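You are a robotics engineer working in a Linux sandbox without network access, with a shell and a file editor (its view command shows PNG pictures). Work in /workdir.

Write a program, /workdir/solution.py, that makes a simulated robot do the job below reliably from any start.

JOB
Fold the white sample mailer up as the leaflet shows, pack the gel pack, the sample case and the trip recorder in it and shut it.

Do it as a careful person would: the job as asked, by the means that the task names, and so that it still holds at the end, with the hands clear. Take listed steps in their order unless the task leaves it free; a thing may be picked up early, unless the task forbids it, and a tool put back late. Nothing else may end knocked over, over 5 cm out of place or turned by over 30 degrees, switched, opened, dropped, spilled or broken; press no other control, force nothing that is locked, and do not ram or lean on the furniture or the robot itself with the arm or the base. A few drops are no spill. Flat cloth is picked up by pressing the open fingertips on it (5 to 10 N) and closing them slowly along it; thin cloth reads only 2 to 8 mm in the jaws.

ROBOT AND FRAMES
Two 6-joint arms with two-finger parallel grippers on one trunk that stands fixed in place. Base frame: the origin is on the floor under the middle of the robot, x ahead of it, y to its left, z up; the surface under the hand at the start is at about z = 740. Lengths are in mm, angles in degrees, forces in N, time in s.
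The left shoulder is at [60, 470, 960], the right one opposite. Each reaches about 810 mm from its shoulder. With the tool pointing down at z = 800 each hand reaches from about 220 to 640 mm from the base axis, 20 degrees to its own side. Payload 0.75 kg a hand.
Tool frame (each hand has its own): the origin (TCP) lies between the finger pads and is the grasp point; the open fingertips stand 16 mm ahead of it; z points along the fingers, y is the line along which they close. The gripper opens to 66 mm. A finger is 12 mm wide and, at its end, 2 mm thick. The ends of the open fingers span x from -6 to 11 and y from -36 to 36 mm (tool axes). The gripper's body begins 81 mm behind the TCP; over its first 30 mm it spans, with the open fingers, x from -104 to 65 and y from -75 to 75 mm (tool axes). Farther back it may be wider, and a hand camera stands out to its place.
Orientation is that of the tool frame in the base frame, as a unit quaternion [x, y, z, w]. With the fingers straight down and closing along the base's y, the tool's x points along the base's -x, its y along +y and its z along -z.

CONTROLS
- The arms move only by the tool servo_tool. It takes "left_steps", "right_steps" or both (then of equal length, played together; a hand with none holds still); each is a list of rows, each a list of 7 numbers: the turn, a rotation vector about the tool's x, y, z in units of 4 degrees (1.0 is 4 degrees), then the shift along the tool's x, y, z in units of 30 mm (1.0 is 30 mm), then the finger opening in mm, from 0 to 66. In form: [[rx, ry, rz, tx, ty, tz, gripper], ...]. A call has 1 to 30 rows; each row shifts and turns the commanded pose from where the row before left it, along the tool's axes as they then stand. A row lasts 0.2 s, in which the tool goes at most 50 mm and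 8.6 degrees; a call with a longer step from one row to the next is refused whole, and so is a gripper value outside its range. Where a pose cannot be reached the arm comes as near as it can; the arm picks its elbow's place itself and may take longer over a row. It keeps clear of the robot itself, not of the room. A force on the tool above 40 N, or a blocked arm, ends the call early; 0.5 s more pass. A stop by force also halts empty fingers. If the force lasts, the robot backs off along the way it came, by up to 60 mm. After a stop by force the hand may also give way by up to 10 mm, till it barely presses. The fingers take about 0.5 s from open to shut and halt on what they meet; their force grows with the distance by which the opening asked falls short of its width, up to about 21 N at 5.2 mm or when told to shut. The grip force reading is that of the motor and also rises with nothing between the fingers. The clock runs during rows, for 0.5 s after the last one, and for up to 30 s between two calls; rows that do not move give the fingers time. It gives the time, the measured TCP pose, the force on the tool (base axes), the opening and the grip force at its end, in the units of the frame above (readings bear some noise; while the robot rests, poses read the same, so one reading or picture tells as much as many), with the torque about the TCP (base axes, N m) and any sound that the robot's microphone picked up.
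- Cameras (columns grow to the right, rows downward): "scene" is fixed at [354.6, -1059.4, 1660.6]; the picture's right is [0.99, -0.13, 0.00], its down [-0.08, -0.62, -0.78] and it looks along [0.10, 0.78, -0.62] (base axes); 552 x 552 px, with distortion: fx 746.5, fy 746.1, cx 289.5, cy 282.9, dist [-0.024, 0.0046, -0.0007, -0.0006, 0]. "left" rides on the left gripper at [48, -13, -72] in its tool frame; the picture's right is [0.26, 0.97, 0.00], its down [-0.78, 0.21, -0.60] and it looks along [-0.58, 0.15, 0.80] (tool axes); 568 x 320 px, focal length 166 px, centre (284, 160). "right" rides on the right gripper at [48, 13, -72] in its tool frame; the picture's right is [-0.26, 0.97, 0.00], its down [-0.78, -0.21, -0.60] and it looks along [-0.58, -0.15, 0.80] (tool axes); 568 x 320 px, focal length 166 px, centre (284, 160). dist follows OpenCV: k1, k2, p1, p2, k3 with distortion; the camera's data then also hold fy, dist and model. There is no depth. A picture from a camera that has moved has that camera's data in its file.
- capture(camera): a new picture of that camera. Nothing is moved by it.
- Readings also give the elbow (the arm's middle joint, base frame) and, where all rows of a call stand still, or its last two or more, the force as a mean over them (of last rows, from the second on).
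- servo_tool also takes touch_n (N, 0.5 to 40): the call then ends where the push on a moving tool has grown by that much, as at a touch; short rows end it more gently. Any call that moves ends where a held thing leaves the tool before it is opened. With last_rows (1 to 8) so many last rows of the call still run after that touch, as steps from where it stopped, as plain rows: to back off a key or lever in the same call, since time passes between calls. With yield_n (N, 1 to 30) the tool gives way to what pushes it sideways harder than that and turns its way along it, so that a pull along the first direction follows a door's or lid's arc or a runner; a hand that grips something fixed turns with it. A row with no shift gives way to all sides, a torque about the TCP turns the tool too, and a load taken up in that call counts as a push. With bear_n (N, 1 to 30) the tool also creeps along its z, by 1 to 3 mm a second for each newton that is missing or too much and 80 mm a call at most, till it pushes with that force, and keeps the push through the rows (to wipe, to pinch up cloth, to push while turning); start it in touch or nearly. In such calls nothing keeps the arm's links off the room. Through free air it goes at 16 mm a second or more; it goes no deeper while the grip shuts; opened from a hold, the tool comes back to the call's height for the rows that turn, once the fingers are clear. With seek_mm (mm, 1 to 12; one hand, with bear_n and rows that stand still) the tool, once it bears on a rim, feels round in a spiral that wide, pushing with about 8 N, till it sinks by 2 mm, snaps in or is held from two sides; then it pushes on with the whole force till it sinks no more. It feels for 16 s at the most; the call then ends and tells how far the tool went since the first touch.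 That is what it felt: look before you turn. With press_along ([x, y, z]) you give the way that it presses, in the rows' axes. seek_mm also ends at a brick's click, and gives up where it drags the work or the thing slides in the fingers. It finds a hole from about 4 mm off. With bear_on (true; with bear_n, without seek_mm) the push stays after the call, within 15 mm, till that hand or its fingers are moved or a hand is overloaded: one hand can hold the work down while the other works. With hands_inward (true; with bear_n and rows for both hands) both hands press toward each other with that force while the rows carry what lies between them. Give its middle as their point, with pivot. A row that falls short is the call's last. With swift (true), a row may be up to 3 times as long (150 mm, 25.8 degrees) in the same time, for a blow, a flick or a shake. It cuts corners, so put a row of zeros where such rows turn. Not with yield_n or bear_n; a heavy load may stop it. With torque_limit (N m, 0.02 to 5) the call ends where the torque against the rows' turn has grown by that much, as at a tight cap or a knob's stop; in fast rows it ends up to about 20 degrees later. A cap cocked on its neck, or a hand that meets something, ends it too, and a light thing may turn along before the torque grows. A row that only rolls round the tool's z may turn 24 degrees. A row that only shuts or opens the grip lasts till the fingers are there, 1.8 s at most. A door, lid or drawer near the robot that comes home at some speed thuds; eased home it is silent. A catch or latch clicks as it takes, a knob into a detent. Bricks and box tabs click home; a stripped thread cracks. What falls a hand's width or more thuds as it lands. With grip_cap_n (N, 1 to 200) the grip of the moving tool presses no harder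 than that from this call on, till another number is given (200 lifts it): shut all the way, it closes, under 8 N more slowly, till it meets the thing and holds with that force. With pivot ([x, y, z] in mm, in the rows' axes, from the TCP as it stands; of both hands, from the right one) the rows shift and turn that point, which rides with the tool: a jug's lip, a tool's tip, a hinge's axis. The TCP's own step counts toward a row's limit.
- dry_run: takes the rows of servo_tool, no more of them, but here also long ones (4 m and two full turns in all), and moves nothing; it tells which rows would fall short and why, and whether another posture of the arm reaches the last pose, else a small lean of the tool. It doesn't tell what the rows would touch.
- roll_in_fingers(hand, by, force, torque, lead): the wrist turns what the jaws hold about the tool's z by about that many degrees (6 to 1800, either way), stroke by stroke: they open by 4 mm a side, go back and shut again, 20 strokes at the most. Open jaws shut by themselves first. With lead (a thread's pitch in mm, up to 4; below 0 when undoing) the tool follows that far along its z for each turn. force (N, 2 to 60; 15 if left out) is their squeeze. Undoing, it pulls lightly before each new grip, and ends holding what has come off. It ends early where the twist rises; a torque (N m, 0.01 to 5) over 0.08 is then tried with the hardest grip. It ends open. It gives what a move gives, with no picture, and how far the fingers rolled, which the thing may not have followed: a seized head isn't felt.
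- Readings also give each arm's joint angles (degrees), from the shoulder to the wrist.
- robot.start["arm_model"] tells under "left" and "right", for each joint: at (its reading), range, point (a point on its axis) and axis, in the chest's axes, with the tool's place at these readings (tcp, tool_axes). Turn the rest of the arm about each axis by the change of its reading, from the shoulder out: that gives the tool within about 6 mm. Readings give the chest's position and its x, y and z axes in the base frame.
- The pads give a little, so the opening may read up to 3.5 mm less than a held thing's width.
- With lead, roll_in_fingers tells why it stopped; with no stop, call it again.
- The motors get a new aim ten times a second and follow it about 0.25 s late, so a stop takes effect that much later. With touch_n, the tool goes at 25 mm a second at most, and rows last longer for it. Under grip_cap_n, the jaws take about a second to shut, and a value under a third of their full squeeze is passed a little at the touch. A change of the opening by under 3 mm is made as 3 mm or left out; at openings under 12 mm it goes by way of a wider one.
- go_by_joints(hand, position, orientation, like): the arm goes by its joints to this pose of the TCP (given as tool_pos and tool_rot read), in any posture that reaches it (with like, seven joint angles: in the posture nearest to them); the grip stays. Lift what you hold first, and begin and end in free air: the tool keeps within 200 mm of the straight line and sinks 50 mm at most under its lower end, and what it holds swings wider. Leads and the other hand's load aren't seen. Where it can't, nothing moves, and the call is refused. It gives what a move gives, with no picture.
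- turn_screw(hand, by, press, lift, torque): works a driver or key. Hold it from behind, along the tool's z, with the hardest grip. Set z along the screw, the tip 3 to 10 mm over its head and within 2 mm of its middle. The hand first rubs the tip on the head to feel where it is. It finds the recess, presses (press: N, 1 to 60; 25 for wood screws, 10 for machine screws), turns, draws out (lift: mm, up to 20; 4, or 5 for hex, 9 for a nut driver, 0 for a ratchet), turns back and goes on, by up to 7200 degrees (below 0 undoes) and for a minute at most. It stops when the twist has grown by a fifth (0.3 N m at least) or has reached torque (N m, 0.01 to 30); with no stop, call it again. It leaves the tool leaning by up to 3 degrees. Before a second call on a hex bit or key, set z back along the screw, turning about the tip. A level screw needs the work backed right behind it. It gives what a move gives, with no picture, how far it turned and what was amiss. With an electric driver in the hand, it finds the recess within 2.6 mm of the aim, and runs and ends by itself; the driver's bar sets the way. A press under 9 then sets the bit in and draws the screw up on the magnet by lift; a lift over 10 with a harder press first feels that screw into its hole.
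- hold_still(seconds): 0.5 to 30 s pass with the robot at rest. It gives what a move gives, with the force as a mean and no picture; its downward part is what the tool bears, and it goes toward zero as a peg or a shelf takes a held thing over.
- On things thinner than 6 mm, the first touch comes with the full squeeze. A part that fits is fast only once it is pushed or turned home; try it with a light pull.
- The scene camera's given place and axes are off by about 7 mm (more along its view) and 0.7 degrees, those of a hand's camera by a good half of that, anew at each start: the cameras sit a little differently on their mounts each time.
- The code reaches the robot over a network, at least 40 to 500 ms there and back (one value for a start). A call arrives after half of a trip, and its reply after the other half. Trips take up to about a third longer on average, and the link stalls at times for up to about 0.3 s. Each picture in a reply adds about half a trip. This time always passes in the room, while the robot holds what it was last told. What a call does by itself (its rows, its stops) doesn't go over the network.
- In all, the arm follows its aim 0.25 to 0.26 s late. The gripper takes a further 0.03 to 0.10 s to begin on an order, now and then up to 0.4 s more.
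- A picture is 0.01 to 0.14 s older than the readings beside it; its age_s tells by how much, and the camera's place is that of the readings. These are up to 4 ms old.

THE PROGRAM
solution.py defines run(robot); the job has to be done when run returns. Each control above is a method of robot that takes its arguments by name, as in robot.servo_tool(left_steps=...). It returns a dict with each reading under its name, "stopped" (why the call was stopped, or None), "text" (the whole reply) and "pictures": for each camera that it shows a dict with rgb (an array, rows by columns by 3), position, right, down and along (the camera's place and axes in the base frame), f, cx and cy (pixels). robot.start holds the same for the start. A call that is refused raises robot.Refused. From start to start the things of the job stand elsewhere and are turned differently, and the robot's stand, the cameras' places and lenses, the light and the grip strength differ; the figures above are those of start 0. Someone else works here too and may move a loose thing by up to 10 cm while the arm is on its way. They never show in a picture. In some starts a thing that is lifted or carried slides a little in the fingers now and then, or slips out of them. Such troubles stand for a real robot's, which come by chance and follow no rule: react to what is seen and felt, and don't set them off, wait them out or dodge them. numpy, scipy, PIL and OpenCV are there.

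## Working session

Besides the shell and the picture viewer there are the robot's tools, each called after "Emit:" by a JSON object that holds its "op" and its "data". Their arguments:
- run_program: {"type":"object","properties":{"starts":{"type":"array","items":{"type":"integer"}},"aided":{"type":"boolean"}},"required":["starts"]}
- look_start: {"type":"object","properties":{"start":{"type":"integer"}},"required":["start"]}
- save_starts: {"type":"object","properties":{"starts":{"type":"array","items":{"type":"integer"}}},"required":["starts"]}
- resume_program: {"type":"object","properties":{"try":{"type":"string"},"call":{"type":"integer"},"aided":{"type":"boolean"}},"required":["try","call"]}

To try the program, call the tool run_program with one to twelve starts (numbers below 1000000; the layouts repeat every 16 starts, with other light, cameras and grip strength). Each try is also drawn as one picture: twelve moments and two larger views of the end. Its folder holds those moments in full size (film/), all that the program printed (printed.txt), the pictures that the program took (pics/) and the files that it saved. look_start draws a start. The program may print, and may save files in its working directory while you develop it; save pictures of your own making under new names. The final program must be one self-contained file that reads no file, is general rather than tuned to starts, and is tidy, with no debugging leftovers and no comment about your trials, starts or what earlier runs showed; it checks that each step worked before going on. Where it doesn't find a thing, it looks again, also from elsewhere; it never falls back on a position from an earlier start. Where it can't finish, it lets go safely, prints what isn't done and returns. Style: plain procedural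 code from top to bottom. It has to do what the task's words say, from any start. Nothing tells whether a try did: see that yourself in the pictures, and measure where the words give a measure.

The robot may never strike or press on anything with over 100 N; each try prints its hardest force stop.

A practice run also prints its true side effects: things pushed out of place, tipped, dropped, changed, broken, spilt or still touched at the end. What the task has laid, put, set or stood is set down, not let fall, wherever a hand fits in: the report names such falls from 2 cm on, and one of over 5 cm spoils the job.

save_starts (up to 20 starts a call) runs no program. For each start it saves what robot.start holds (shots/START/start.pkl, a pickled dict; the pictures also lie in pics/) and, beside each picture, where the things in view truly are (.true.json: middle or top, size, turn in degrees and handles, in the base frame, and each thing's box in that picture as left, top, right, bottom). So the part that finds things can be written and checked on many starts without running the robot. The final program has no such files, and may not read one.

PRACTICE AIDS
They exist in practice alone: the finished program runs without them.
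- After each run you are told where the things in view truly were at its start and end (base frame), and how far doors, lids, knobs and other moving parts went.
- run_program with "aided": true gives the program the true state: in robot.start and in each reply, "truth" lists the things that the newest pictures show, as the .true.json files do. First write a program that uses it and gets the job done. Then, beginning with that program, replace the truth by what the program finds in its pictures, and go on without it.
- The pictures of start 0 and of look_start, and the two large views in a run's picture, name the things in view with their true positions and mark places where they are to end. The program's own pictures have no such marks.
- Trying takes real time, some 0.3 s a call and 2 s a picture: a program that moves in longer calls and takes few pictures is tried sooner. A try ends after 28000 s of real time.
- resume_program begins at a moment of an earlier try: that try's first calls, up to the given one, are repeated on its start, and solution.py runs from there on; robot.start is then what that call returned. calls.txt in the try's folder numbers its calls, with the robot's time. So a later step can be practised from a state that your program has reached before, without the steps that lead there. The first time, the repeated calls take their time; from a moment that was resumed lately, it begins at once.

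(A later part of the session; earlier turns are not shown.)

```bash
cd /workdir && sed -n 1131,1560p solution.py
```

```text
    work(hand, [shifted(T, d * out - z * up) for d, z in ((0, 0), (0, 4), (5, 4), (10, 4), (16, 4))],
         np.outer([0.6, 0.2, 0, 0, 0], force))
    return held


def fold_over(hand, C, width, start, end):
    """Gets the fingertip under the panel's edge and carries the panel over its crease."""
    out = C[:3, 0]
    angles = np.r_[2, 6, np.linspace(11, end, int(end / 7.5))]
    radii = width - np.interp(angles + start, [0, 40], [4, 9])
    torques = CREASE_TORQUE * np.clip((angles + 20 - start) / 32, 0, 1) * np.interp(angles, [end - 40, end], [0.75, 0.5])
    poses = [folding(hand, C, r * cos(a) + 1.5 * sin(a), r * sin(a) - 1.5 * cos(a), 50) for a, r in zip(angles, radii)]
    forces = np.array([torque / r * (EZ * cos(a) - out * sin(a))
                       - np.interp(a + 3 * start, [10, 50], [160 / width, 0]) * (out * cos(a) + EZ * sin(a))
                       for a, r, torque in zip(angles, radii, torques)])
    if start < 15:
        touch_edge(hand, C, width, 4, 7, 50)
    else:
        work(hand, line(aim(hand), folding(hand, C, width + 8, 4, 50), 12))
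    for part in (slice(0, 7), slice(7, None)):
        work(hand, poses[part], forces[part], rest=0)
    force = forces[-1]
    for _ in range(5):
        u, _, z = apply(inverse(C), where(hand, lower_tip(poses[0])))
        short = np.radians(wrap(end - heading([u, z]))) * radii[-1] - 2.8
        if short < 0.7 or np.linalg.norm(force) > 20:
            break
        force = force + min(short, 4) * unit(force)
        work(hand, poses[-1:], force, rest=0)
    wait(6)
    low = level(end / 2 - 8)[:2]
    back = [T for T, a in zip(poses, angles) if a > end / 2 - 8][::-2]
    spots = low * (width - 9), low * (width + 2), low * (width + 15), low * (width + 15) + 20
    back += [folding(hand, C, *spot, 50) for spot in spots]
    work(hand, poses[-1:] + back, np.outer(np.arange(len(back) + 1) == 0, force / 2))


def fold_panel(hand, panel, along, spot, end, rest, least):
    """Bends a lying panel as far as end, so that it springs back to about rest and no less than least.

    The other hand holds the mailer at spot, and still does so afterward.
    """
    crease = apply(inverse(mailer()) @ crease_frame(panel, along)[0], [0, 0, 0])
    ears = [name for name in CREASES if PANELS[name][0] == panel and name.endswith('ear')]
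    hold_and_look(hand, spot, crease, *([panel] if angle_of(panel) > 5 else []))
    loose = False
    for _ in range(8):
        (C, width), start = crease_frame(panel, along), angle_of(panel)
        if start > least:
            break
        travel({hand: folding(hand, C, width + 10, 70, 74)}, {hand: SPREAD_GAP})
        if start < 10 and not loose:
            loose = break_crease(hand, C, width, 25 if width < 60 else 38)
            believe(panel, 10, 20)
        else:
            fold_over(hand, C, width, start, end)
            believe(panel, rest, 30)
            believe_all(ears, -18, 12)
            loose, end = False, end + 3 * (start > least - 20)
        if rest > 70:
            survey(hand, panel, *ears, target=crease, distance=135)
        else:
            survey(hand, panel, target=crease + 45 * unit(crease), distance=150, tilt=5)
    if angle_of(panel) <= least:
        raise Trouble(f'the {panel} does not stay folded')


# ---------------------------------------------------------------- bending a panel that stands free

def strain(hand, poses):
    """How far the wrist rolls from its middle on the way through the poses."""
    q, worst = posture_for(hand, poses[0]), 0
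    for T in poses:
        q = None if q is None else joints_for(hand, T, q)
        worst = max(worst, 999 if q is None else abs(q[5]))
    return worst


def bent(angles):
    """The estimate, with some creases at other angles."""
    x = S['x'].copy()
    for panel, angle in angles.items():
        x[AT[panel]] = angle
    return x


def sweep(panel, grip, start, end):
    """The poses of a hand that grips a panel while creases go from some angles to others."""
    start, end = bent(start), bent(end)
    states = np.linspace(start, end, int(np.abs(end - start).max() / 7.5) + 2)
    return [mailer() @ panel_poses(x)[panel] @ grip for x in states]


def grip_on(hand, panel, spot, way, far):
    """The grip at spot with the fingers along way, both as on the flat blank, that lets the wrist follow to the angles far."""
    grips = [placed(axes(level(way), sign * EZ), [*spot, CARD / 2], TIP) for sign in (1, -1)]
    return min(grips, key=lambda G: strain(hand, sweep(panel, G, {}, far)))


def draw_off(hand):
    work(hand, [shifted(aim(hand), -d * aim(hand)[:3, 2]) for d in (0, 0, 0, 10, 30, 50, 70)], gap=20)


def take_hold(hand, T, gap):
    """Goes along its fingers to the grip T and shuts them. Returns whether they have card between them."""
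    travel({hand: shifted(T, -55 * T[:3, 2])}, {hand: gap})
    work(hand, line(aim(hand), T, 12))
    work(hand, [T], gap=0)
    if S['reply'][hand + '_finger_gap'] > CARD / 3:
        return True
    draw_off(hand)
    return False


def bend(hand, panel, grip, start, far, rest, newtons=0):
    """Leads the gripped panel to the angles far, holds it there, and lets go of it at the angles rest."""
    there = sweep(panel, grip, start, far)[1:]
    work(hand, there, [newtons * grip[2, 1] * T[:3, 1] for T in there])
    wait(6)
    work(hand, sweep(panel, grip, far, rest))
    draw_off(hand)


def twist_ear(hand, ear, end):
    """Takes the ear of a standing side from above and turns it inward: as far as end, or part way if the wrist runs out."""
    side, (_, y), _, outline = PANELS[ear]
    corner = np.array([PANELS[side][1][0], y, 0])
    s, e, _ = np.sign(corner)
    lean = np.interp(np.linalg.norm((apply(mailer(), corner) - shoulder(hand))[:2]), [525, 555], [0, 12])
    spot, way = (114.5 * s, e * (max(abs(p[1]) for p in outline) - 11)), heading([-s * cos(lean), e * sin(lean)])
    for end in (end, 60):
        grip = grip_on(hand, ear, spot, way, {ear: end})
        poses = sweep(ear, grip, {}, {ear: end})
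        if strain(hand, poses) < 168:
            break
    if take_hold(hand, poses[0], 28):
        bend(hand, ear, grip, {}, {ear: end}, {ear: 0.56 * end})
    believe(ear, 0.56 * end, 30)


def fold_ear(hand, ear, spot):
    side, (_, y), _, _ = PANELS[ear]
    target, end = [PANELS[side][1][0], y, 0], 146
    hold_and_look(hand, spot, target, ear)
    for _ in range(4):
        twist_ear(hand, ear, end)
        survey(hand, ear, target=target, distance=135)
        if angle_of(ear) > 68:
            return let_up(OTHER[hand])
        end += 8 * (angle_of(ear) > 40)
    raise Trouble(f'the {ear} does not stay folded')


# ---------------------------------------------------------------- moving the half-folded mailer

def carry_by_side(hand, side, goal):
    """Takes a standing side from above, and sets the mailer down at goal."""
    s, T = np.sign(PANELS[side][1][0]), panel_poses(S['x'])[side]
    up, B, (shift, swing) = s * T[:3, 0], mailer(), way_to(goal)
    shares = np.linspace(0, 1, int(max(abs(swing) / 5, np.linalg.norm(shift) / 12, 2)) + 1)
    places = [placed(turn(EZ, swing * k) @ B[:3, :3], apply(B, MIDDLE) + shift * k, MIDDLE) for k in shares]
    grips = [placed(axes(-up, sign * T[:3, 2]), apply(T, [s * (91.5 + 15), 10, CARD / 2]), TIP) for sign in (1, -1)]
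    grip = min(grips, key=lambda G: strain(hand, [P @ G for P in places]))
    travel({hand: shifted(B @ grip, 55 * B[:3, :3] @ up)}, {hand: 28})
    move(hand, B @ grip, step=12)
    follow(hand, [B @ grip], gap=0)
    follow(hand, [shifted(P @ grip, 2 * EZ) for P in places] + [goal @ grip])
    moved = where(hand) @ inverse(grip)
    follow(hand, [shifted(goal @ grip, z * goal[:3, :3] @ up) for z in (0, 0, 0, 10, 30, 55, 80)], gap=24)
    believe('mailer', [*moved[:2, 3], heading(moved[:3, 0])], [6, 6, 4])


def bring_to(goal):
    """Carries the mailer by its left side until it lies at goal."""
    park('right')
    for _ in range(4):
        survey('left')
        shift, swing = way_to(goal)
        if np.linalg.norm(shift) < 11 and abs(swing) < 4:
            return
        carry_by_side('left', 'left side', goal)
    raise Trouble('the mailer does not get to where it can be folded')


# ---------------------------------------------------------------- rolling the front wall

FRONT = ('front wall', 'wall top', 'inner wall')
SPRUNG_BACK = (52, 56, 5)       # their angles, if the curled wall is let go before its tabs are home


def between(keys, step):
    """Rows that lead through the keys in even steps."""
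    keys = np.array(keys, float)
    marks = np.r_[0, np.cumsum(np.maximum(np.abs(np.diff(keys, axis=0)).sum(1) / step, 1))]
    return np.array([np.interp(np.linspace(0, marks[-1], int(marks[-1]) + 1), marks, column) for column in keys.T]).T


def on_inner_wall(front, top, inner):
    """A spot on the inner wall's outside, near its edge: so far out from the front wall's crease and so far over it."""
    angle = front + top + inner
    return (43 * level(front) + 7 * level(front + top) + 27.4 * level(angle) + 2.5 * level(angle - 90))[:2]


def rolling(hand, C, spot, lean, gap):
    """The pose in which the far finger's tip is at spot, out from a crease and over it."""
    R = folding(hand, C, 0, 0, lean)[:3, :3]
    return placed(R, apply(C, [spot[0], 0, spot[1]]), TIP - np.sign(R[:, 1] @ C[:3, 0]) * (gap / 2 + 1) * EY)


def curl_front(hand, C):
    """Raises the front wall against the sides and lays the inner wall over the ears."""
    poses, forces, gaps, bent_top = [], [], [], angle_of('wall top')
    for front, top, inner in between([[25, bent_top, 1], [88, bent_top + 6, 3], [90, bent_top + 13, 12], [90, 88, 10]], 7):
        angle, push = front + top + inner, np.interp(front + top, [40, 95, 104], [0, 3.3, 8])
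        gaps.append(np.interp(angle, [55, 100, 165, 188], [0, 56, 56, 44]))
        poses.append(rolling(hand, C, on_inner_wall(front, top, inner), 54, gaps[-1]))
        forces.append(push * (cos(angle) * EZ - sin(angle) * C[:3, 0]))
    travel({hand: shifted(poses[0], 35 * C[:3, 0] + 50 * EZ)}, {hand: 0})
    work(hand, line(aim(hand), shifted(poses[0], 30 * C[:3, 0] + 10 * EZ)))
    work(hand, line(aim(hand), poses[0], 8))
    for i in range(0, len(poses), 4):
        work(hand, poses[i:i + 4], forces[i:i + 4], gaps[i:i + 4], rest=0)
        if where(hand)[2, 3] > aim(hand)[2, 3] + 8:
            raise Trouble('the front wall does not curl over')


def turn_inner_wall_down(hand, C):
    """The far finger turns the inner wall down while the near one backs the front wall."""
    for first_lean, clearance in ((54, 7), (80, 13), (70, 19)):
        poses, forces, gaps = [], [], []
        for top, inner, lean in between([[88, 10, first_lean], [90, 10, 85], [90, 52, 98]], 7):
            spot = on_inner_wall(90, top, inner)
            gaps.append(np.interp(lean, [60, 85], [44, np.interp(inner, [28, 45], [clearance, 2.5]) - spot[0]]))
            poses.append(rolling(hand, C, spot, lean, gaps[-1]))
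            forces.append(3 * cos(90 + top + inner) * EZ)
        follow(hand, line(aim(hand), poses[0], 8), forces[0], gaps[0])
        for i in range(0, len(poses), 7):
            follow(hand, poses[i:i + 7], forces[i:i + 7], gaps[i:i + 7])
        if where(hand)[2, 3] < poses[-1][2, 3] + 11:
            return
    raise Trouble('the inner wall does not turn down')


def pinches_wall(hand):
    return S[hand]['gap'] == 0 and 5 < S['reply'][hand + '_finger_gap'] < 12.5


def squeeze_inner_wall(hand, C):
    """Pinches the inner wall against the front wall and rocks it, so that its tabs find their slots."""
    for _ in range(4):
        follow(hand, [rolling(hand, C, (-24, z), 98, 25) for z in (20, 18, 16)], -8 * EZ, 25)
        follow(hand, [rolling(hand, C, (-24, 11), 98, 25)] * 2)
        follow(hand, [rolling(hand, C, (1 - gap, 11), 98, gap) for gap in (22, 19, 16, 12, 12)], gap=[20, 15, 8, 0, 0])
        if pinches_wall(hand) and where(hand)[2, 3] < aim(hand)[2, 3] + 15:
            break
        follow(hand, [rolling(hand, C, (-24, 22), 98, 25)] * 3, gap=25)
    else:
        raise Trouble('the inner wall does not come up to the front wall')
    for lean, down in ((94, 0), (90, 0), (95, 8), (100, 8)):
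        follow(hand, line(aim(hand), rolling(hand, C, (-9, 13), lean, 10), 5, 2), -down * EZ)
    for gap in (9, 12, 15, 20, 30):
        follow(hand, [aim(hand)] * 3, -0.7 * max(20 - gap, 0) * EZ, gap)
    follow(hand, [shifted(aim(hand), z * EZ) for z in (10, 30, 50, 70)])


def press_tabs_home(hand):
    """Presses on the rolled wall until both tabs have clicked into their slots."""
    for along in (0, 45, -45):
        T = rolling(hand, crease_frame('front wall', along)[0], (-7, 45), 90, 0)
        press_down({hand: T}, 10)
        follow(hand, [T] * 4, np.outer([-15, -20, -25, -25], EZ))
        let_up(hand)
        if S['clicks'] >= 2:
            return


def roll_front(hand):
    other = OTHER[hand]
    fold_panel(hand, 'front wall', 0, (0, 30), 86, 42, 30)
    C = crease_frame('front wall')[0]
    curl_front(hand, C)
    believe_all(FRONT, SPRUNG_BACK, 10)
    out_of_box = ((0, 0), (0, 0), (5, 0), (20, 10), (40, 25), (60, 50), (70, 80))
    follow(other, [shifted(where(other), z * EZ - d * C[:3, 0]) for z, d in out_of_box])
    hold(other, (0, 120))
    turn_inner_wall_down(hand, C)
    squeeze_inner_wall(hand, C)
    believe_all(FRONT, 88, 4)
    believe_all([panel for panel in CREASES if panel.endswith(('side', 'front ear'))], 88, 2)
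    survey(hand, 'front wall', target=[0, -57, 0], distance=150)
    if angle_of('front wall') < 72:
        believe_all(FRONT, SPRUNG_BACK, 10)
        raise Trouble('the front wall does not stay rolled')
    press_tabs_home(hand)
    if S['clicks'] < 2:
        raise Trouble('the tabs do not click home')
    believe_all(FRONT, 89.5, 0.1)
    let_up(other)


# ---------------------------------------------------------------- standing the lid up

def pinch_front_wall(hand):
    park(OTHER[hand])
    survey(hand, target=[0, -57, 0], distance=150)
    C = crease_frame('front wall', 35)[0]
    T = placed(folding(hand, C, 0, 0, 90)[:3, :3], apply(C, [-3.5, 0, 24]), TIP)
    travel({hand: shifted(T, 60 * EZ)}, {hand: 34})
    follow(hand, line(aim(hand), T, 15))
    follow(hand, [T] * 3, gap=0)
    if not pinches_wall(hand):
        raise Trouble('the fingers have missed the front wall')


def let_go(hand, gap=30):
    follow(hand, [where(hand)] * 4, gap=gap)
    follow(hand, [shifted(aim(hand), -d * aim(hand)[:3, 2]) for d in (10, 30, 50, 70)])


def steer(hand, yaw):
    """Slides the mailer to its place by its front wall and turns it to that yaw there. The hand keeps hold of it."""
    if not pinches_wall(hand):
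        pinch_front_wall(hand)
    grip, S['hold'] = inverse(mailer()) @ where(hand), 4
    move(hand, pose(turn(EZ, yaw), CROSSWISE[:3, 3]) @ inverse(mailer()) @ aim(hand), step=10)
    moved = where(hand) @ inverse(grip)
    believe('mailer', [*moved[:2, 3], heading(moved[:3, 0])], [6, 6, 4])


def look_at_lid(hand, panel='back wall'):
    """Looks how the lid leans now, or how one of its panels stands on it."""
    believe('back wall', angle_of('back wall'), 6)
    believe('lid', 3, 3)
    survey(hand, panel, target=[-30, 110, 40], distance=230, tilt=25)


def tipped(degrees):
    """What tips the mailer forward over its front edge."""
    return twist(np.r_[0, 0, 0, degrees * mailer()[:3, 0]], apply(mailer(), [0, -58, 0]))


def raise_back(hand):
    """The other hand tips the mailer by its front wall, so that this one can take the lid by a wing and stand it up."""
    other, wing, far = OTHER[hand], 'left wing', {'back wall': 90, 'lid': 12}
    steer(other, -12)
    survey(hand, target=[-30, 100, 0], distance=200)
    for _ in range(3):
        start, grip = angle_of('back wall'), grip_on(hand, wing, (-108, 166), -82, far)
        tilts, backs = np.linspace(0, max(28 - start, 0), 9), np.linspace(max(start, 45), start, 9)
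        holds = [tipped(a) @ aim(other) for a in tilts]
        grips = [tipped(a) @ sweep(wing, grip, {}, {'back wall': b})[-1] for a, b in zip(tilts, backs)]
        follow(other, holds)
        if take_hold(hand, grips[-1], 36):
            lift = 2.5 * grip[2, 1] * grips[0][:3, 1]
            drive({other: plan_for(other, holds[::-1]), hand: plan_for(hand, grips[::-1], lift)})
            bend(hand, wing, grip, {'back wall': backs[0]}, far, {'back wall': 47, 'lid': 5}, 2.5)
            believe('back wall', 47, 30)
        else:
            follow(other, holds[::-1])
        look_at_lid(hand)
        if angle_of('back wall') > 33:
            return
    raise Trouble('the back wall does not come up')


def fold_on_lid(hand, panel, yaws, spot, way, far, rest, least):
    """Bends a panel of the standing lid. The other hand turns the mailer to one yaw for that, and to another to show it."""
    for _ in range(3):
        steer(OTHER[hand], yaws[0])
        look_at_lid(hand)
        grip = grip_on(hand, panel, spot, way, far)
        if take_hold(hand, sweep(panel, grip, {}, {})[0], 36):
            bend(hand, panel, grip, {}, far, {panel: rest})
        believe(panel, rest, 30)
        park(hand)
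        steer(OTHER[hand], yaws[1])
        look_at_lid(hand, panel)
        if angle_of(panel) > least:
            return
    raise Trouble(f'the {panel} does not stay folded')


# ---------------------------------------------------------------- shutting the lid

HORN_GAP = 15
UNDER_LID = (0, -20, 0)


def set_straight(hand):
    """Looks at the mailer, and slides it back if it has strayed."""
    for _ in range(4):
        survey(hand, target=UNDER_LID, distance=180)
        if np.linalg.norm(mailer()[:3, 3] - CROSSWISE[:3, 3]) < 18 and abs(way_to(CROSSWISE)[1]) < 7:
            return
        steer(hand, 0)
        let_go(hand)
    raise Trouble('the mailer does not get to where it can be shut')


def on_lid(back, lid):
    """The middle of the lid's outside: so far out from the back wall's crease and so far over it."""
    return (43 * level(back) + 53 * level(back + lid) + 2.5 * level(back + lid - 90))[:2]


def get_behind_lid(hand, back, lid, lean, gap):
    C = crease_frame('back wall')[0]
    T = rolling(hand, C, on_lid(back, lid), lean, gap)
    behind = shifted(T, 60 * C[:3, 0])
    travel({hand: shifted(behind, 30 * EZ)}, {hand: gap})
    follow(hand, line(aim(hand), behind) + line(behind, T, 10))


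def push_lid(hand, keys, newtons):
    """Leads the far fingertip along on the lid. Keys: the angles of back wall and lid, the hand's lean, its gap."""
    C, rows = crease_frame('back wall')[0], between(keys, 7)
    forces = [f * (cos(back + lid) * EZ - sin(back + lid) * C[:3, 0])
              for (back, lid), f in zip(rows[:, :2], np.linspace(*newtons, len(rows)))]
    work(hand, [rolling(hand, C, on_lid(*row[:2]), *row[2:]) for row in rows], forces, rows[:, 3], rest=0)


def lower_lid(hand, other, gap=62):
    """One open hand tips the lid over while a fingertip of the other one holds the front wall down."""
    Y, back, lid, S['hold'] = mailer()[:3, 1], angle_of('back wall'), angle_of('lid'), 20
    T = rolling(other, crease_frame('front wall')[0], (-5.5, 45.5), 38, HORN_GAP)
    travel({other: shifted(T, 50 * EZ - 20 * Y)}, {other: HORN_GAP})
    follow(other, [shifted(T, z * EZ) for z in (35, 20, 10, 5, 2, 0, 0, 0)], np.outer([0, 0, 0, 0, 2, 8, 14, 20], -EZ))
    over_table = np.clip((on_lid(back - 4, lid - 5)[1] - 8) / cos(42), 0, gap)
    keys = [[back - 4, lid - 5, 42, over_table], [88, max(lid, 10), 42, gap], [90, max(lid, 30), 42, gap], [90, 52, 45, gap]]
    get_behind_lid(hand, *keys[0])
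    for i, newtons in enumerate(((1, 2.5), (2.5, 4), (4, 4))):
```

```bash
cd /workdir && sed -n 1561,1923p solution.py
```

```text
        push_lid(hand, keys[i:i + 2], newtons)
    way = [shifted(where(other), z * EZ - d * Y) for z, d in ((0, 0), (0, 0), (5, 0), (9, 4), (11, 14), (12, 26), (12, 40))]
    drive({hand: [(S[hand]['q'], -5 * EZ, gap)], other: plan_for(other, way, np.outer([-8, 0, 0, 0, 0, 0, 0], EZ))})


def tuck_flap(hand, other):
    """A finger of the other hand bends the flap in and hooks over the front wall, so that it guides it like a shoehorn."""
    Y, front, back = mailer()[:3, 1], crease_frame('front wall')[0], crease_frame('back wall')[0]

    def lowering(start, end, newtons):
        rows = np.linspace(start, end, 5)
        poses = [rolling(hand, back, on_lid(a, b), lean, gap) for a, b, lean, gap in rows]
        return plan_for(hand, poses, -newtons * EZ, end[3])

    def horn(u, z):
        return rolling(other, front, (u, z), 60, HORN_GAP)

    drive({hand: lowering((90, 52, 45, 62), (90, 66, 54, 62), 5), other: plan_for(other, line(aim(other), horn(30, 49), 10))})
    S['hold'] = 5
    for places, z, push, down, share in (((24, 18, 12), 49, 1, 0, 0.5), ((8, 4), 50, 3, 0, 0.5), ((0, -3), 50, 4, 0, 0.5),
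                                         ((-6, -9, -12, -12), 48.5, 9, 0, 1), ((-13, -13, -14), 41, 7, 5, 1)):
        braced(other, plan_for(other, [horn(u, z) for u in places], push * Y - down * EZ), rest=0, share=share)
    hooked, half, low = [(S[other]['q'], -4 * EZ, HORN_GAP)], (85, 75, 54, 66), (85, 83, 54, 66)
    drive({hand: lowering((90, 66, 54, 62), half, 7), other: hooked}, rest=0)
    for newtons in (7, 10, 13, 17, 21):
        drive({hand: lowering(half if newtons == 7 else low, low, newtons), other: hooked}, rest=0)
        if where(hand)[2, 3] < aim(hand)[2, 3] - 5:
            break
    way = [shifted(where(other), z * EZ - d * Y)
           for z, d in ((-1, 2), (-1, 2), (3, 3.5), (7, 5.5), (12, 7.5), (17, 10.5), (23, 15), (28, 26), (32, 42))]
    drive({hand: lowering(low, low, np.clip(newtons, 10, 13)), other: plan_for(other, way, gap=HORN_GAP + 6)})
    drive({hand: lowering(low, (90, 91, 60, 62), 8)})
    wait(5)
    let_up(hand)
    let_up(other)


def shows_contents(view):
    """Whether the colour of the sample case or of the trip recorder shows about the mailer."""
    for name in ('sample case', 'trip recorder'):
        for loop in patches(view, name, THINGS[name]['shades'][1]):
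            place = apply(inverse(mailer()), under_pixel(view, loop.mean(0), 22)[0])
            if cv2.contourArea(loop) > 150 and np.abs(place[:2]).max() < 150:
                return True
    return False


def lid_stays_down(hand):
    """Looks whether the lid has sprung open, and where the mailer is now."""
    park(OTHER[hand])
    travel({hand: viewing(hand, apply(mailer(), UNDER_LID), 180)}, {hand: 66})
    sprung = shows_contents(take(hand))
    believe_all(('back wall', 'lid', 'flap'), (50, 41, 55) if sprung else (87.5, 94, 84), 5 if sprung else 3)
    unsettle(20, 5)
    survey(hand, target=UNDER_LID, distance=180)
    S['x'][AT['mailer'][2]] = wrap(heading(mailer()[:3, 0]), 180)     # shut, it looks the same both ways round
    return not sprung


def press_lid_home(hand):
    """Presses on the front of the lid. Returns whether that went down level with the walls."""
    T = pressing(hand, apply(mailer(), [0, -26, 42]))
    travel({hand: shifted(T, 75 * EZ)}, {hand: 0})
    for z in (45, 25, 18, 12, 6, 1):
        move(hand, shifted(T, z * EZ), np.interp(z, [12, 25], [-12, 0]) * EZ, step=7)
        if where(hand)[2, 3] > aim(hand)[2, 3] + 4:
            break
    wait(5)
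    home = where(hand)[2, 3] < T[2, 3] + 5
    let_up(hand)
    return home


def shut(hand):
    other = OTHER[hand]
    for _ in range(4):
        if angle_of('lid') < 70:
            park(hand)
            set_straight(other)
            lower_lid(hand, other)
            tuck_flap(hand, other)
        if lid_stays_down(other) and press_lid_home(other) and lid_stays_down(other):
            return park(other)
    raise Trouble('the lid does not stay shut')


# ---------------------------------------------------------------- moving the things

def hand_for(point):
    return 'left' if point[1] > 0 else 'right'


def look_at(target, distance=200, tilt=25, swing=0, roll=0):
    hand = hand_for(target)
    park(OTHER[hand])
    travel({hand: viewing(hand, target, distance, tilt, swing, roll)}, {hand: 66})
    return take(hand)


def find_thing(name):
    """Looks for a thing where it was last seen, then all over the table. Returns its pose."""
    stances = [(400, 300, 25, 0), (330, 300, 5, 150), (570, 300, 25, 0), (330, 300, 5, -150), (430, 60, 25, 0), (330, 400, 25, 0)]
    looks = [(np.array([x, SIDE[hand] * y, TABLE]), 250, tilt, 0, roll) for x, y, tilt, roll in stances for hand in HANDS]
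    if S['things'][name] is not None:
        last = S['things'][name][:3, 3]
        looks = [(last, 190), (last, 220, 40, -30)] + sorted(looks, key=lambda look: np.linalg.norm(look[0] - last))
    for look in looks:
        place = spot_thing(look_at(*look), name)
        if place is not None:
            S['things'][name] = place
            return place
    raise Trouble(f'the {name} is not to be seen')


def reaches(hand, T):
    """Whether the hand comes to T and over it, with some room to spare."""
    away = 8 * level(heading(T[:3, 3] - shoulder(hand)))
    return strain(hand, [shifted(T, 60 * EZ + away), shifted(T, away)]) < 160


def clears_leaflet(T):
    """Whether the hand's body keeps short of the leaning leaflet, as the thing that it grips at T does."""
    x, _, z = apply(T, [(-122, 24, -104), (-122, -24, -104), (67, 0, -62), (0, 80, -72), (0, -80, -72)]).T
    return np.max(x - 0.45 * (z - TABLE)) < max(S['room'] - 5, T[0, 3] + 45)


def choose_grip(hand, name, place, goal, suits):
    """A grip across the thing's width, in its own frame, and the goal pose that goes with it; or None."""
    height = THINGS[name]['size'][2]
    for tilt in (0, 10, -10, 18, -18):
        for flip in (0, 180):
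            grip = placed(turn(EZ, flip) @ turn(EY, tilt) @ axes(-EZ, EY), [0, 0, max(height - 13, 7)], TIP)
            for end in (goal, goal @ pose(turn(EZ, 180), 0)):
                if suits(end @ grip) and clears_leaflet(place @ grip) and all(reaches(hand, T @ grip) for T in (place, end)):
                    return grip, end
    return None


def draw_nearer(hand, name, place):
    """Presses on the near end of a thing that lies too far off, and draws it toward the shoulder."""
    length, _, height = THINGS[name]['size']
    ends = apply(place, [[s * (length / 2 - 11), 0, height] for s in (1, -1)])
    start = min(ends, key=lambda p: np.linalg.norm(p - shoulder(hand)))
    track = start + np.outer(np.linspace(0, 80, 9), level(heading(shoulder(hand) - start)))
    press_down({hand: pressing(hand, start)}, 4)
    drive({hand: dragging(hand, track, 4)})
    let_up(hand)
    S['things'][name] = shifted(place, track[-1] - start)


def holds(hand, name):
    return S[hand]['gap'] == 0 and abs(S['reply'][hand + '_finger_gap'] + 1.5 - THINGS[name]['size'][1]) < 5


def pick(hand, name, T):
    """Checks from above that the thing still lies at the grip T, then takes it. Returns whether it is held."""
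    place = S['things'][name]
    travel({hand: shifted(T, 60 * EZ)}, {hand: 66})
    seen = spot_thing(take(hand), name)
    if seen is None:
        return False
    S['things'][name] = seen = seen @ pose(turn(EZ, 180 * (seen[:3, 0] @ place[:3, 0] < 0)), 0)
    shift, swing = np.linalg.norm(difference(place, seen).reshape(2, 3), axis=1)
    T = seen @ inverse(place) @ T
    if shift > 20 or swing > 20 or posture_for(hand, T) is None:
        return False
    follow(hand, line(aim(hand), shifted(T, 35 * EZ), 14) + line(shifted(T, 35 * EZ), T, 12))
    follow(hand, [T] * 2, gap=0)
    S[hand]['taken'] = name, T
    if holds(hand, name):
        follow(hand, [shifted(T, z * EZ) for z in (5, 15, 30)])
    if not holds(hand, name):
        let_go(hand, 66)
    return holds(hand, name)


def grip_as_seen(hand, name, grip):
    """The grip as it is now, after whatever the thing has slid in the fingers."""
    view = take(hand)
    tool = true_pose(hand, view['q'])
    place, corners = tool @ inverse(grip), corners_of(name)
    outline = project(view, apply(inverse(camera_pose(view)) @ place, corners))
    found = [(place, 0.6)]
    for saturation in THINGS[name]['shades']:
        loops = [loop for loop in patches(view, name, saturation)
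                 if np.all((loop.mean(0) > outline.min(0)) & (loop.mean(0) < outline.max(0)))]
        found += [fit_thing(view, name, np.vstack(loops), place, [0, 2, 4])] if loops else []
    seen = max(found, key=lambda result: result[1])[0]
    return inverse(shifted(seen, (place - seen)[2, 3] * EZ)) @ tool


def put(hand, name, T):
    """Sets the held thing down at the grip T and lets go of it."""
    follow(hand, line(aim(hand), shifted(T, 8 * EZ), 14) + [shifted(T, z * EZ) for z in (4, 1, 0)])
    follow(hand, [T], -2 * EZ)
    follow(hand, [T] * 3, gap=THINGS[name]['size'][1] + 5)
    follow(hand, [shifted(T, -d * T[:3, 2]) for d in (5, 15, 30, 50, 70)])


def set_aside(name):
    """Lays the thing near its hand's shoulder, clear of the room that the folding takes."""
    for _ in range(8):
        place = find_thing(name)
        hand, others = hand_for(place[:3, 3]), [T for n, T in S['things'].items() if n != name and T is not None]
        spots = [np.array([x, SIDE[hand] * 445, TABLE]) for x in (380, 480, 575)]
        spots = [p for p in spots if all(np.linalg.norm(p - T[:3, 3]) > 90 for T in others)] or spots
        goal = pose(turn(EZ, 90), min(spots, key=lambda p: np.linalg.norm(p - place[:3, 3])))
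        if np.linalg.norm(goal[:3, 3] - place[:3, 3]) < 30:
            return
        choice = choose_grip(hand, name, place, goal, lambda T: True)
        if choice is None:
            draw_nearer(hand, name, place)
        elif pick(hand, name, place @ choice[0]):
            grip, goal = choice
            move(hand, shifted(aim(hand), 10 * EZ))
            travel({hand: shifted(goal @ grip, 40 * EZ)})
            if holds(hand, name):
                put(hand, name, goal @ grip_as_seen(hand, name, grip))
                S['things'][name] = goal
    raise Trouble(f'the {name} does not get out of the way')


def clear_table():
    view = take('scene')
    S['room'] = leaflet_foot(view) or leaflet_foot(look_at(np.array([600, 0, TABLE]))) or S['room']
    for name in THINGS:
        S['things'][name] = spot_thing(view, name)
    for name in THINGS:
        if S['things'][name] is None:
            find_thing(name)
    for name in sorted(THINGS, key=lambda name: -abs(S['things'][name][1, 3])):
        set_aside(name)
    park(*HANDS)


def clears_lid(T):
    """Whether the hand's body, at this pose in the mailer, keeps clear of the open lid."""
    camera_behind, lean = T[:3, 0] @ mailer()[:3, 1] > 0, -T[:3, 2] @ mailer()[:3, 1]
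    return -0.35 < lean < (0.2 if camera_behind else -0.1)


def lies_inside(name, place):
    X, Y, _ = apply(inverse(mailer()) @ place, corners_of(name)).T
    return np.abs(X).max() < 90 and Y.min() > -52 and Y.max() < 58


def pack(name):
    length = THINGS[name]['size'][0]
    for _ in range(6):
        place = find_thing(name)
        if lies_inside(name, place):
            return
        hand = hand_for(place[:3, 3])
        survey(hand, target=[0, 0, 0], distance=250, tilt=15)
        goal = mailer() @ pose(turn(EZ, 90), [THINGS[name]['place'], 45 - length / 2, CARD])
        choice = choose_grip(hand, name, place, goal, clears_lid)
        if choice is None:
            draw_nearer(hand, name, place)
        elif pick(hand, name, place @ choice[0]):
            grip, goal = choice
            T = goal @ grip
            over = shifted(T, 58 * EZ)
            if hand == 'left':
                way = level(heading(T[:3, 3] - shoulder(hand)))
                over = pose(turn(np.cross(way, EZ), 12) @ T[:3, :3], T[:3, 3] + 185 * EZ)
            move(hand, shifted(aim(hand), (over[2, 3] - aim(hand)[2, 3]) * EZ), step=30)
            travel({hand: over})
            move(hand, shifted(T, 55 * EZ), step=25)
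            if holds(hand, name):
                put(hand, name, goal @ grip_as_seen(hand, name, grip))
                S['things'][name] = goal
            seen = spot_thing(take(hand), name)
            move(hand, over, step=30)
            if seen is not None and lies_inside(name, seen):
                return
    raise Trouble(f'the {name} does not get into the mailer')


# ---------------------------------------------------------------- the job

CROSSWISE = pose(np.eye(3), [420, -45, TABLE])      # the front wall for the right hand, the lid for the left


def lengthwise():
    """The lid away from the robot and short of the leaflet: a side for each hand."""
    return pose(turn(EZ, -90), [np.clip(S['room'] - 252, 368, 400), 0, TABLE])


def free_hands():
    """Sets down what a hand carries where it took it, lets go of the mailer and parks."""
    for hand in HANDS:
        S[hand]['q'], S[hand]['force'] = read_joints(hand), np.zeros(3)
        if S[hand]['taken'] and holds(hand, S[hand]['taken'][0]):
            name, T = S[hand]['taken']
            move(hand, shifted(aim(hand), 50 * EZ))
            travel({hand: shifted(T, 60 * EZ)})
            put(hand, name, T)
        elif where(hand, TIP)[2] < TABLE + 135:
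            let_go(hand, min(S['reply'][hand + '_finger_gap'] + 12, 66))
    park(*HANDS)


def attempt(step, *arguments):
    """Does a step of the job. Where that goes wrong, frees the hands and begins it again."""
    for tries_left in (2, 1, 0):
        try:
            return step(*arguments)
        except (Trouble, S['robot'].Refused) as trouble:
            if not tries_left:
                raise
            print(f'Beginning a step again because {trouble}.')
            free_hands()


def fold_sides():
    attempt(lay_blank, lengthwise())
    for hand in HANDS:
        attempt(fold_panel, hand, hand + ' side', 0, (35 * SIDE[hand], 0), 150, 86, 81)
        let_up(OTHER[hand])


def fold_ears():
    for ear, x, y in ((' front ear', 65, 140), (' back ear', 72, -80)):
        for hand in HANDS:
            attempt(fold_ear, hand, hand + ear, (x * SIDE[hand], y))


def fold_front():
    attempt(bring_to, CROSSWISE)
    believe_all(FRONT[1:], 1, 2)
    attempt(roll_front, 'right')


def fold_wings_and_flap():
    for wing, s in (('left wing', -1), ('right wing', 1)):
        attempt(fold_on_lid, 'left', wing, (27 * s, -12), (111 * s, 166), -90 - 26 * s, {wing: 154}, 88, 62)
    attempt(fold_on_lid, 'left', 'flap', (-12, 20), (-20, 214), -75, {'flap': 95, 'back wall': 35}, 53, 33)
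    park('left')
    steer('right', 0)
    let_go('right')


def run(robot):
    begin(robot)
    undone = ['fold the mailer', *(f'pack the {name}' for name in THINGS), 'shut the mailer']
    try:
        attempt(calibrate)
        attempt(clear_table)
        fold_sides()
        fold_ears()
        fold_front()
        attempt(raise_back, 'left')
        fold_wings_and_flap()
        undone.pop(0)
        for name in THINGS:
            attempt(pack, name)
            undone.pop(0)
        attempt(shut, 'left')
        print('The mailer is folded, packed and shut.')
    except (Trouble, robot.Refused) as trouble:
        print(f'Given up because {trouble}. Not done: {", ".join(undone)}.')
        with suppress(Trouble, robot.Refused):
            free_hands()
```

```bash
cd /workdir && sed -i 's/\btrial\b/guess/g' src/b_vision.py && ./final.sh && grep -n "guess" solution.py && cp solution.py dev/final_082.py && cp -r src dev/src_082 && md5sum solution.py
```

```text
178:    """Drops what was known of an unknown and takes a new guess for it."""
721:        guess = x.copy()
722:        guess[AT[panel]] = angle
723:        strength = match_edges(view, guess, 1, chosen)[1]
724:        eye = inverse(edge_frames(view, guess)[list(PANELS).index(panel)])[:3, 3] - [*PANELS[panel][1], CARD / 2]
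ac46c5dc679a318d8dd8b49a0d622b9e  solution.py
```

Emit:
{"op": "run_program", "data": {"starts": [144,145,146,147,148,149,150,151,152,153,154,155]}}

```text
start 144: the program ran to its end; ended at 1182 s after 471 calls; force stops 0; side effects: none; picture: runs/082_start144/film.png
truly, at the start (base frame, mm): white sample mailer middle [473.0, -108.0, 741.0], turned 6.0 degrees; gel pack middle [532.0, 361.0, 751.0], turned 54.0 degrees; white sample mailer inside top [473.0, -106.0, 743.0], turned 6.0 degrees; sample case middle [680.0, -340.0, 752.0], turned 163.0 degrees; trip recorder middle [451.0, -367.0, 749.0], turned -35.0 degrees; white sample mailer inner wall middle [487.0, -234.0, 741.0], turned to 0.0 degrees (shut 90.0, open 0.0); white sample mailer left lid wing middle [355.0, 34.0, 741.0], turned to 0.0 degrees (shut 90.0, open 0.0); white sample mailer wall top middle [484.0, -210.0, 741.0], turned to -0.0 degrees (shut 90.0, open 0.0); white sample mailer left back ear middle [353.0, -42.0, 741.0], turned to 0.0 degrees (shut 90.0, open 0.0); white sample mailer left front ear middle [370.0, -199.0, 741.0], turned to -0.0 degrees (shut 90.0, open 0.0); white sample mailer front wall middle [482.0, -185.0, 741.0], turned to -0.0 degrees (shut 90.0, open 0.0); white sample mailer lid middle [457.0, 43.0, 741.0], turned to -0.0 degrees (shut 90.0, open 0.0); white sample mailer lid flap middle [450.0, 111.0, 741.0], turned to 0.0 degrees (shut 90.0, open 0.0); white sample mailer left side middle [361.0, -120.0, 741.0], turned to 0.0 degrees (shut 90.0, open 0.0); white sample mailer back wall middle [465.0, -30.0, 741.0], turned to -0.0 degrees (shut 90.0, open 0.0); white sample mailer right front ear middle [594.0, -176.0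, 741.0], turned to -0.0 degrees (shut 90.0, open 0.0)
truly, at the end (base frame, mm): white sample mailer middle [430.0, -43.0, 741.0], turned 1.0 degrees; gel pack middle [379.0, -35.0, 754.0], turned -179.0 degrees; white sample mailer inside top [430.0, -42.0, 743.0], turned 1.0 degrees; sample case middle [424.0, -38.0, 755.0], turned 1.0 degrees; trip recorder middle [480.0, -34.0, 752.0], turned 178.0 degrees; white sample mailer left front ear middle [366.0, -98.0, 763.0], turned to 89.5 degrees (shut 90.0, open 0.0); white sample mailer wall top middle [430.0, -97.0, 785.0], turned to 87.1 degrees (shut 90.0, open 0.0); white sample mailer front wall middle [430.0, -100.0, 763.0], turned to 89.3 degrees (shut 90.0, open 0.0); white sample mailer inner wall middle [430.0, -93.0, 764.0], turned to 91.9 degrees (shut 90.0, open 0.0); white sample mailer left side middle [338.0, -44.0, 763.0], turned to 89.9 degrees (shut 90.0, open 0.0); white sample mailer lid middle [430.0, -36.0, 781.0], turned to 96.4 degrees (shut 90.0, open 0.0); white sample mailer left back ear middle [362.0, 9.0, 763.0], turned to 89.3 degrees (shut 90.0, open 0.0); white sample mailer back wall middle [429.0, 14.0, 763.0], turned to 87.3 degrees (shut 90.0, open 0.0); white sample mailer right side middle [521.0, -42.0, 763.0], turned to 89.9 degrees (shut 90.0, open 0.0); white sample mailer right lid wing middle [517.0, -37.0, 766.0], turned to 87.5 degrees (shut 90.0, open 0.0); white sample mailer right back ear middle [496.0, 11.0, 763.0], turned to 89.3 degrees (shut 90.0, open 0.0)
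truly, parts that move: white sample mailer inner wall turns from 90 (shut) to 0 (open) degrees: 0 at the start, 0 to 110.5 on the way, 91.9 at the end; white sample mailer left lid wing turns from 90 (shut) to 0 (open) degrees: 0 at the start, -1.9 to 145 on the way, 87.5 at the end; white sample mailer wall top turns from 90 (shut) to 0 (open) degrees: -0 at the start, -0.1 to 98.3 on the way, 87.1 at the end; white sample mailer left back ear turns from 90 (shut) to 0 (open) degrees: 0 at the start, -27.9 to 145.8 on the way, 89.3 at the end; white sample mailer left front ear turns from 90 (shut) to 0 (open) degrees: -0 at the start, -27.9 to 146.1 on the way, 89.5 at the end; white sample mailer front wall turns from 90 (shut) to 0 (open) degrees: -0 at the start, -0.1 to 92.2 on the way, 89.3 at the end; white sample mailer lid turns from 90 (shut) to 0 (open) degrees: -0 at the start, -5.2 to 96.4 on the way, 96.4 at the end; white sample mailer lid flap turns from 90 (shut) to 0 (open) degrees: 0 at the start, -20.2 to 106.7 on the way, 83 at the end
The mailer is folded, packed and shut.

start 145: the program ran to its end; ended at 1121 s after 442 calls; force stops 0; side effects: none; picture: runs/082_start145/film.png
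truly, at the start (base frame, mm): white sample mailer middle [312.0, -12.0, 741.0], turned -83.0 degrees; gel pack middle [385.0, 304.0, 751.0], turned 99.0 degrees; white sample mailer inside top [313.0, -11.0, 743.0], turned -83.0 degrees; sample case middle [434.0, -217.0, 752.0], turned 81.0 degrees; trip recorder middle [324.0, -229.0, 749.0], turned -121.0 degrees; white sample mailer left back ear middle [375.0, 110.0, 741.0], turned to 0.0 degrees (shut 90.0, open 0.0); white sample mailer left lid wing middle [452.0, 109.0, 741.0], turned to 0.0 degrees (shut 90.0, open 0.0); white sample mailer left side middle [298.0, 101.0, 741.0], turned to 0.0 degrees (shut 90.0, open 0.0); white sample mailer back wall middle [389.0, -2.0, 741.0], turned to -0.0 degrees (shut 90.0, open 0.0); white sample mailer lid middle [462.0, 7.0, 741.0], turned to -0.0 degrees (shut 90.0, open 0.0); white sample mailer left front ear middle [218.0, 91.0, 741.0], turned to -0.0 degrees (shut 90.0, open 0.0); white sample mailer lid flap middle [530.0, 15.0, 741.0], turned to 0.0 degrees (shut 90.0, open 0.0); white sample mailer front wall middle [234.0, -21.0, 741.0], turned to -0.0 degrees (shut 90.0, open 0.0); white sample mailer right back ear middle [402.0, -114.0, 741.0], turned to 0.0 degrees (shut 90.0, open 0.0); white sample mailer right side middle [326.0, -124.0, 741.0], turned to 0.0 degrees (shut 90.0, open 0.0); white sample mailer wall top middle [209.0, -24.0, 741.0], turned to -0.0 degrees (shut 90.0, open 0.0)
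truly, at the end (base frame, mm): white sample mailer middle [420.0, -39.0, 741.0], turned 1.0 degrees; gel pack middle [370.0, -34.0, 754.0], turned 0.0 degrees; white sample mailer inside top [420.0, -38.0, 743.0], turned 1.0 degrees; sample case middle [416.0, -34.0, 755.0], turned 0.0 degrees; trip recorder middle [472.0, -32.0, 752.0], turned 180.0 degrees; white sample mailer wall top middle [421.0, -93.0, 785.0], turned to 88.7 degrees (shut 90.0, open 0.0); white sample mailer front wall middle [421.0, -96.0, 763.0], turned to 89.3 degrees (shut 90.0, open 0.0); white sample mailer inner wall middle [421.0, -89.0, 764.0], turned to 90.4 degrees (shut 90.0, open 0.0); white sample mailer left side middle [329.0, -41.0, 763.0], turned to 89.9 degrees (shut 90.0, open 0.0); white sample mailer lid middle [420.0, -32.0, 781.0], turned to 96.4 degrees (shut 90.0, open 0.0); white sample mailer left back ear middle [352.0, 13.0, 763.0], turned to 89.3 degrees (shut 90.0, open 0.0); white sample mailer back wall middle [419.0, 18.0, 763.0], turned to 87.3 degrees (shut 90.0, open 0.0); white sample mailer right side middle [512.0, -37.0, 763.0], turned to 89.9 degrees (shut 90.0, open 0.0); white sample mailer right lid wing middle [508.0, -32.0, 766.0], turned to 87.5 degrees (shut 90.0, open 0.0); white sample mailer right back ear middle [486.0, 16.0, 763.0], turned to 89.3 degrees (shut 90.0, open 0.0)
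truly, parts that move: white sample mailer left back ear turns from 90 (shut) to 0 (open) degrees: 0 at the start, -28.2 to 145.7 on the way, 89.3 at the end; white sample mailer left lid wing turns from 90 (shut) to 0 (open) degrees: 0 at the start, -0.9 to 145.3 on the way, 87.5 at the end; white sample mailer left side turns from 90 (shut) to 0 (open) degrees: 0 at the start, 0 to 146.7 on the way, 89.9 at the end; white sample mailer back wall turns from 90 (shut) to 0 (open) degrees: -0 at the start, -1.5 to 90.6 on the way, 87.3 at the end; white sample mailer lid turns from 90 (shut) to 0 (open) degrees: -0 at the start, -5.6 to 96.5 on the way, 96.4 at the end; white sample mailer left front ear turns from 90 (shut) to 0 (open) degrees: -0 at the start, -28.3 to 146.4 on the way, 89.5 at the end; white sample mailer lid flap turns from 90 (shut) to 0 (open) degrees: 0 at the start, -15.8 to 106.8 on the way, 83 at the end; white sample mailer front wall turns from 90 (shut) to 0 (open) degrees: -0 at the start, -0.1 to 92.1 on the way, 89.3 at the end
The mailer is folded, packed and shut.

start 146: the program ran to its end; ended at 1356 s after 487 calls; force stops 0; side effects: none; picture: runs/082_start146/film.png
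truly, at the start (base frame, mm): white sample mailer middle [400.0, -4.0, 741.0], turned 147.0 degrees; gel pack middle [484.0, 297.0, 751.0], turned -129.0 degrees; white sample mailer inside top [399.0, -5.0, 743.0], turned 147.0 degrees; sample case middle [455.0, -279.0, 752.0], turned 175.0 degrees; trip recorder middle [326.0, -295.0, 749.0], turned 158.0 degrees; white sample mailer left lid wing middle [402.0, -188.0, 741.0], turned to 0.0 degrees (shut 90.0, open 0.0); white sample mailer right front ear middle [349.0, 125.0, 741.0], turned to -0.0 degrees (shut 90.0, open 0.0); white sample mailer lid middle [317.0, -130.0, 741.0], turned to -0.0 degrees (shut 90.0, open 0.0); white sample mailer left back ear middle [452.0, -130.0, 741.0], turned to 0.0 degrees (shut 90.0, open 0.0); white sample mailer lid flap middle [280.0, -188.0, 741.0], turned to 0.0 degrees (shut 90.0, open 0.0); white sample mailer right side middle [305.0, 58.0, 741.0], turned to 0.0 degrees (shut 90.0, open 0.0); white sample mailer back wall middle [357.0, -69.0, 741.0], turned to -0.0 degrees (shut 90.0, open 0.0); white sample mailer front wall middle [442.0, 62.0, 741.0], turned to -0.0 degrees (shut 90.0, open 0.0); white sample mailer wall top middle [456.0, 83.0, 741.0], turned to -0.0 degrees (shut 90.0, open 0.0); white sample mailer inner wall middle [469.0, 103.0, 741.0], turned to 0.0 degrees (shut 90.0, open 0.0); white sample mailer left side middle [495.0, -65.0, 741.0], turned to 0.0 degrees (shut 90.0, open 0.0)
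truly, at the end (base frame, mm): white sample mailer middle [433.0, -43.0, 741.0], turned 1.0 degrees; gel pack middle [381.0, -37.0, 754.0], turned 179.0 degrees; white sample mailer inside top [433.0, -41.0, 743.0], turned 1.0 degrees; sample case middle [427.0, -34.0, 755.0], turned -1.0 degrees; trip recorder middle [483.0, -33.0, 752.0], turned -2.0 degrees; white sample mailer left front ear middle [369.0, -97.0, 763.0], turned to 89.5 degrees (shut 90.0, open 0.0); white sample mailer wall top middle [434.0, -96.0, 785.0], turned to 87.3 degrees (shut 90.0, open 0.0); white sample mailer front wall middle [434.0, -100.0, 763.0], turned to 89.3 degrees (shut 90.0, open 0.0); white sample mailer inner wall middle [434.0, -92.0, 764.0], turned to 91.8 degrees (shut 90.0, open 0.0); white sample mailer left side middle [341.0, -44.0, 763.0], turned to 89.9 degrees (shut 90.0, open 0.0); white sample mailer left lid wing middle [345.0, -39.0, 766.0], turned to 87.5 degrees (shut 90.0, open 0.0); white sample mailer lid middle [433.0, -36.0, 781.0], turned to 96.4 degrees (shut 90.0, open 0.0); white sample mailer left back ear middle [365.0, 10.0, 763.0], turned to 89.3 degrees (shut 90.0, open 0.0); white sample mailer back wall middle [432.0, 15.0, 763.0], turned to 87.3 degrees (shut 90.0, open 0.0); white sample mailer right side middle [524.0, -41.0, 763.0], turned to 89.9 degrees (shut 90.0, open 0.0); white sample mailer right back ear middle [499.0, 12.0, 763.0], turned to 89.3 degrees (shut 90.0, open 0.0)
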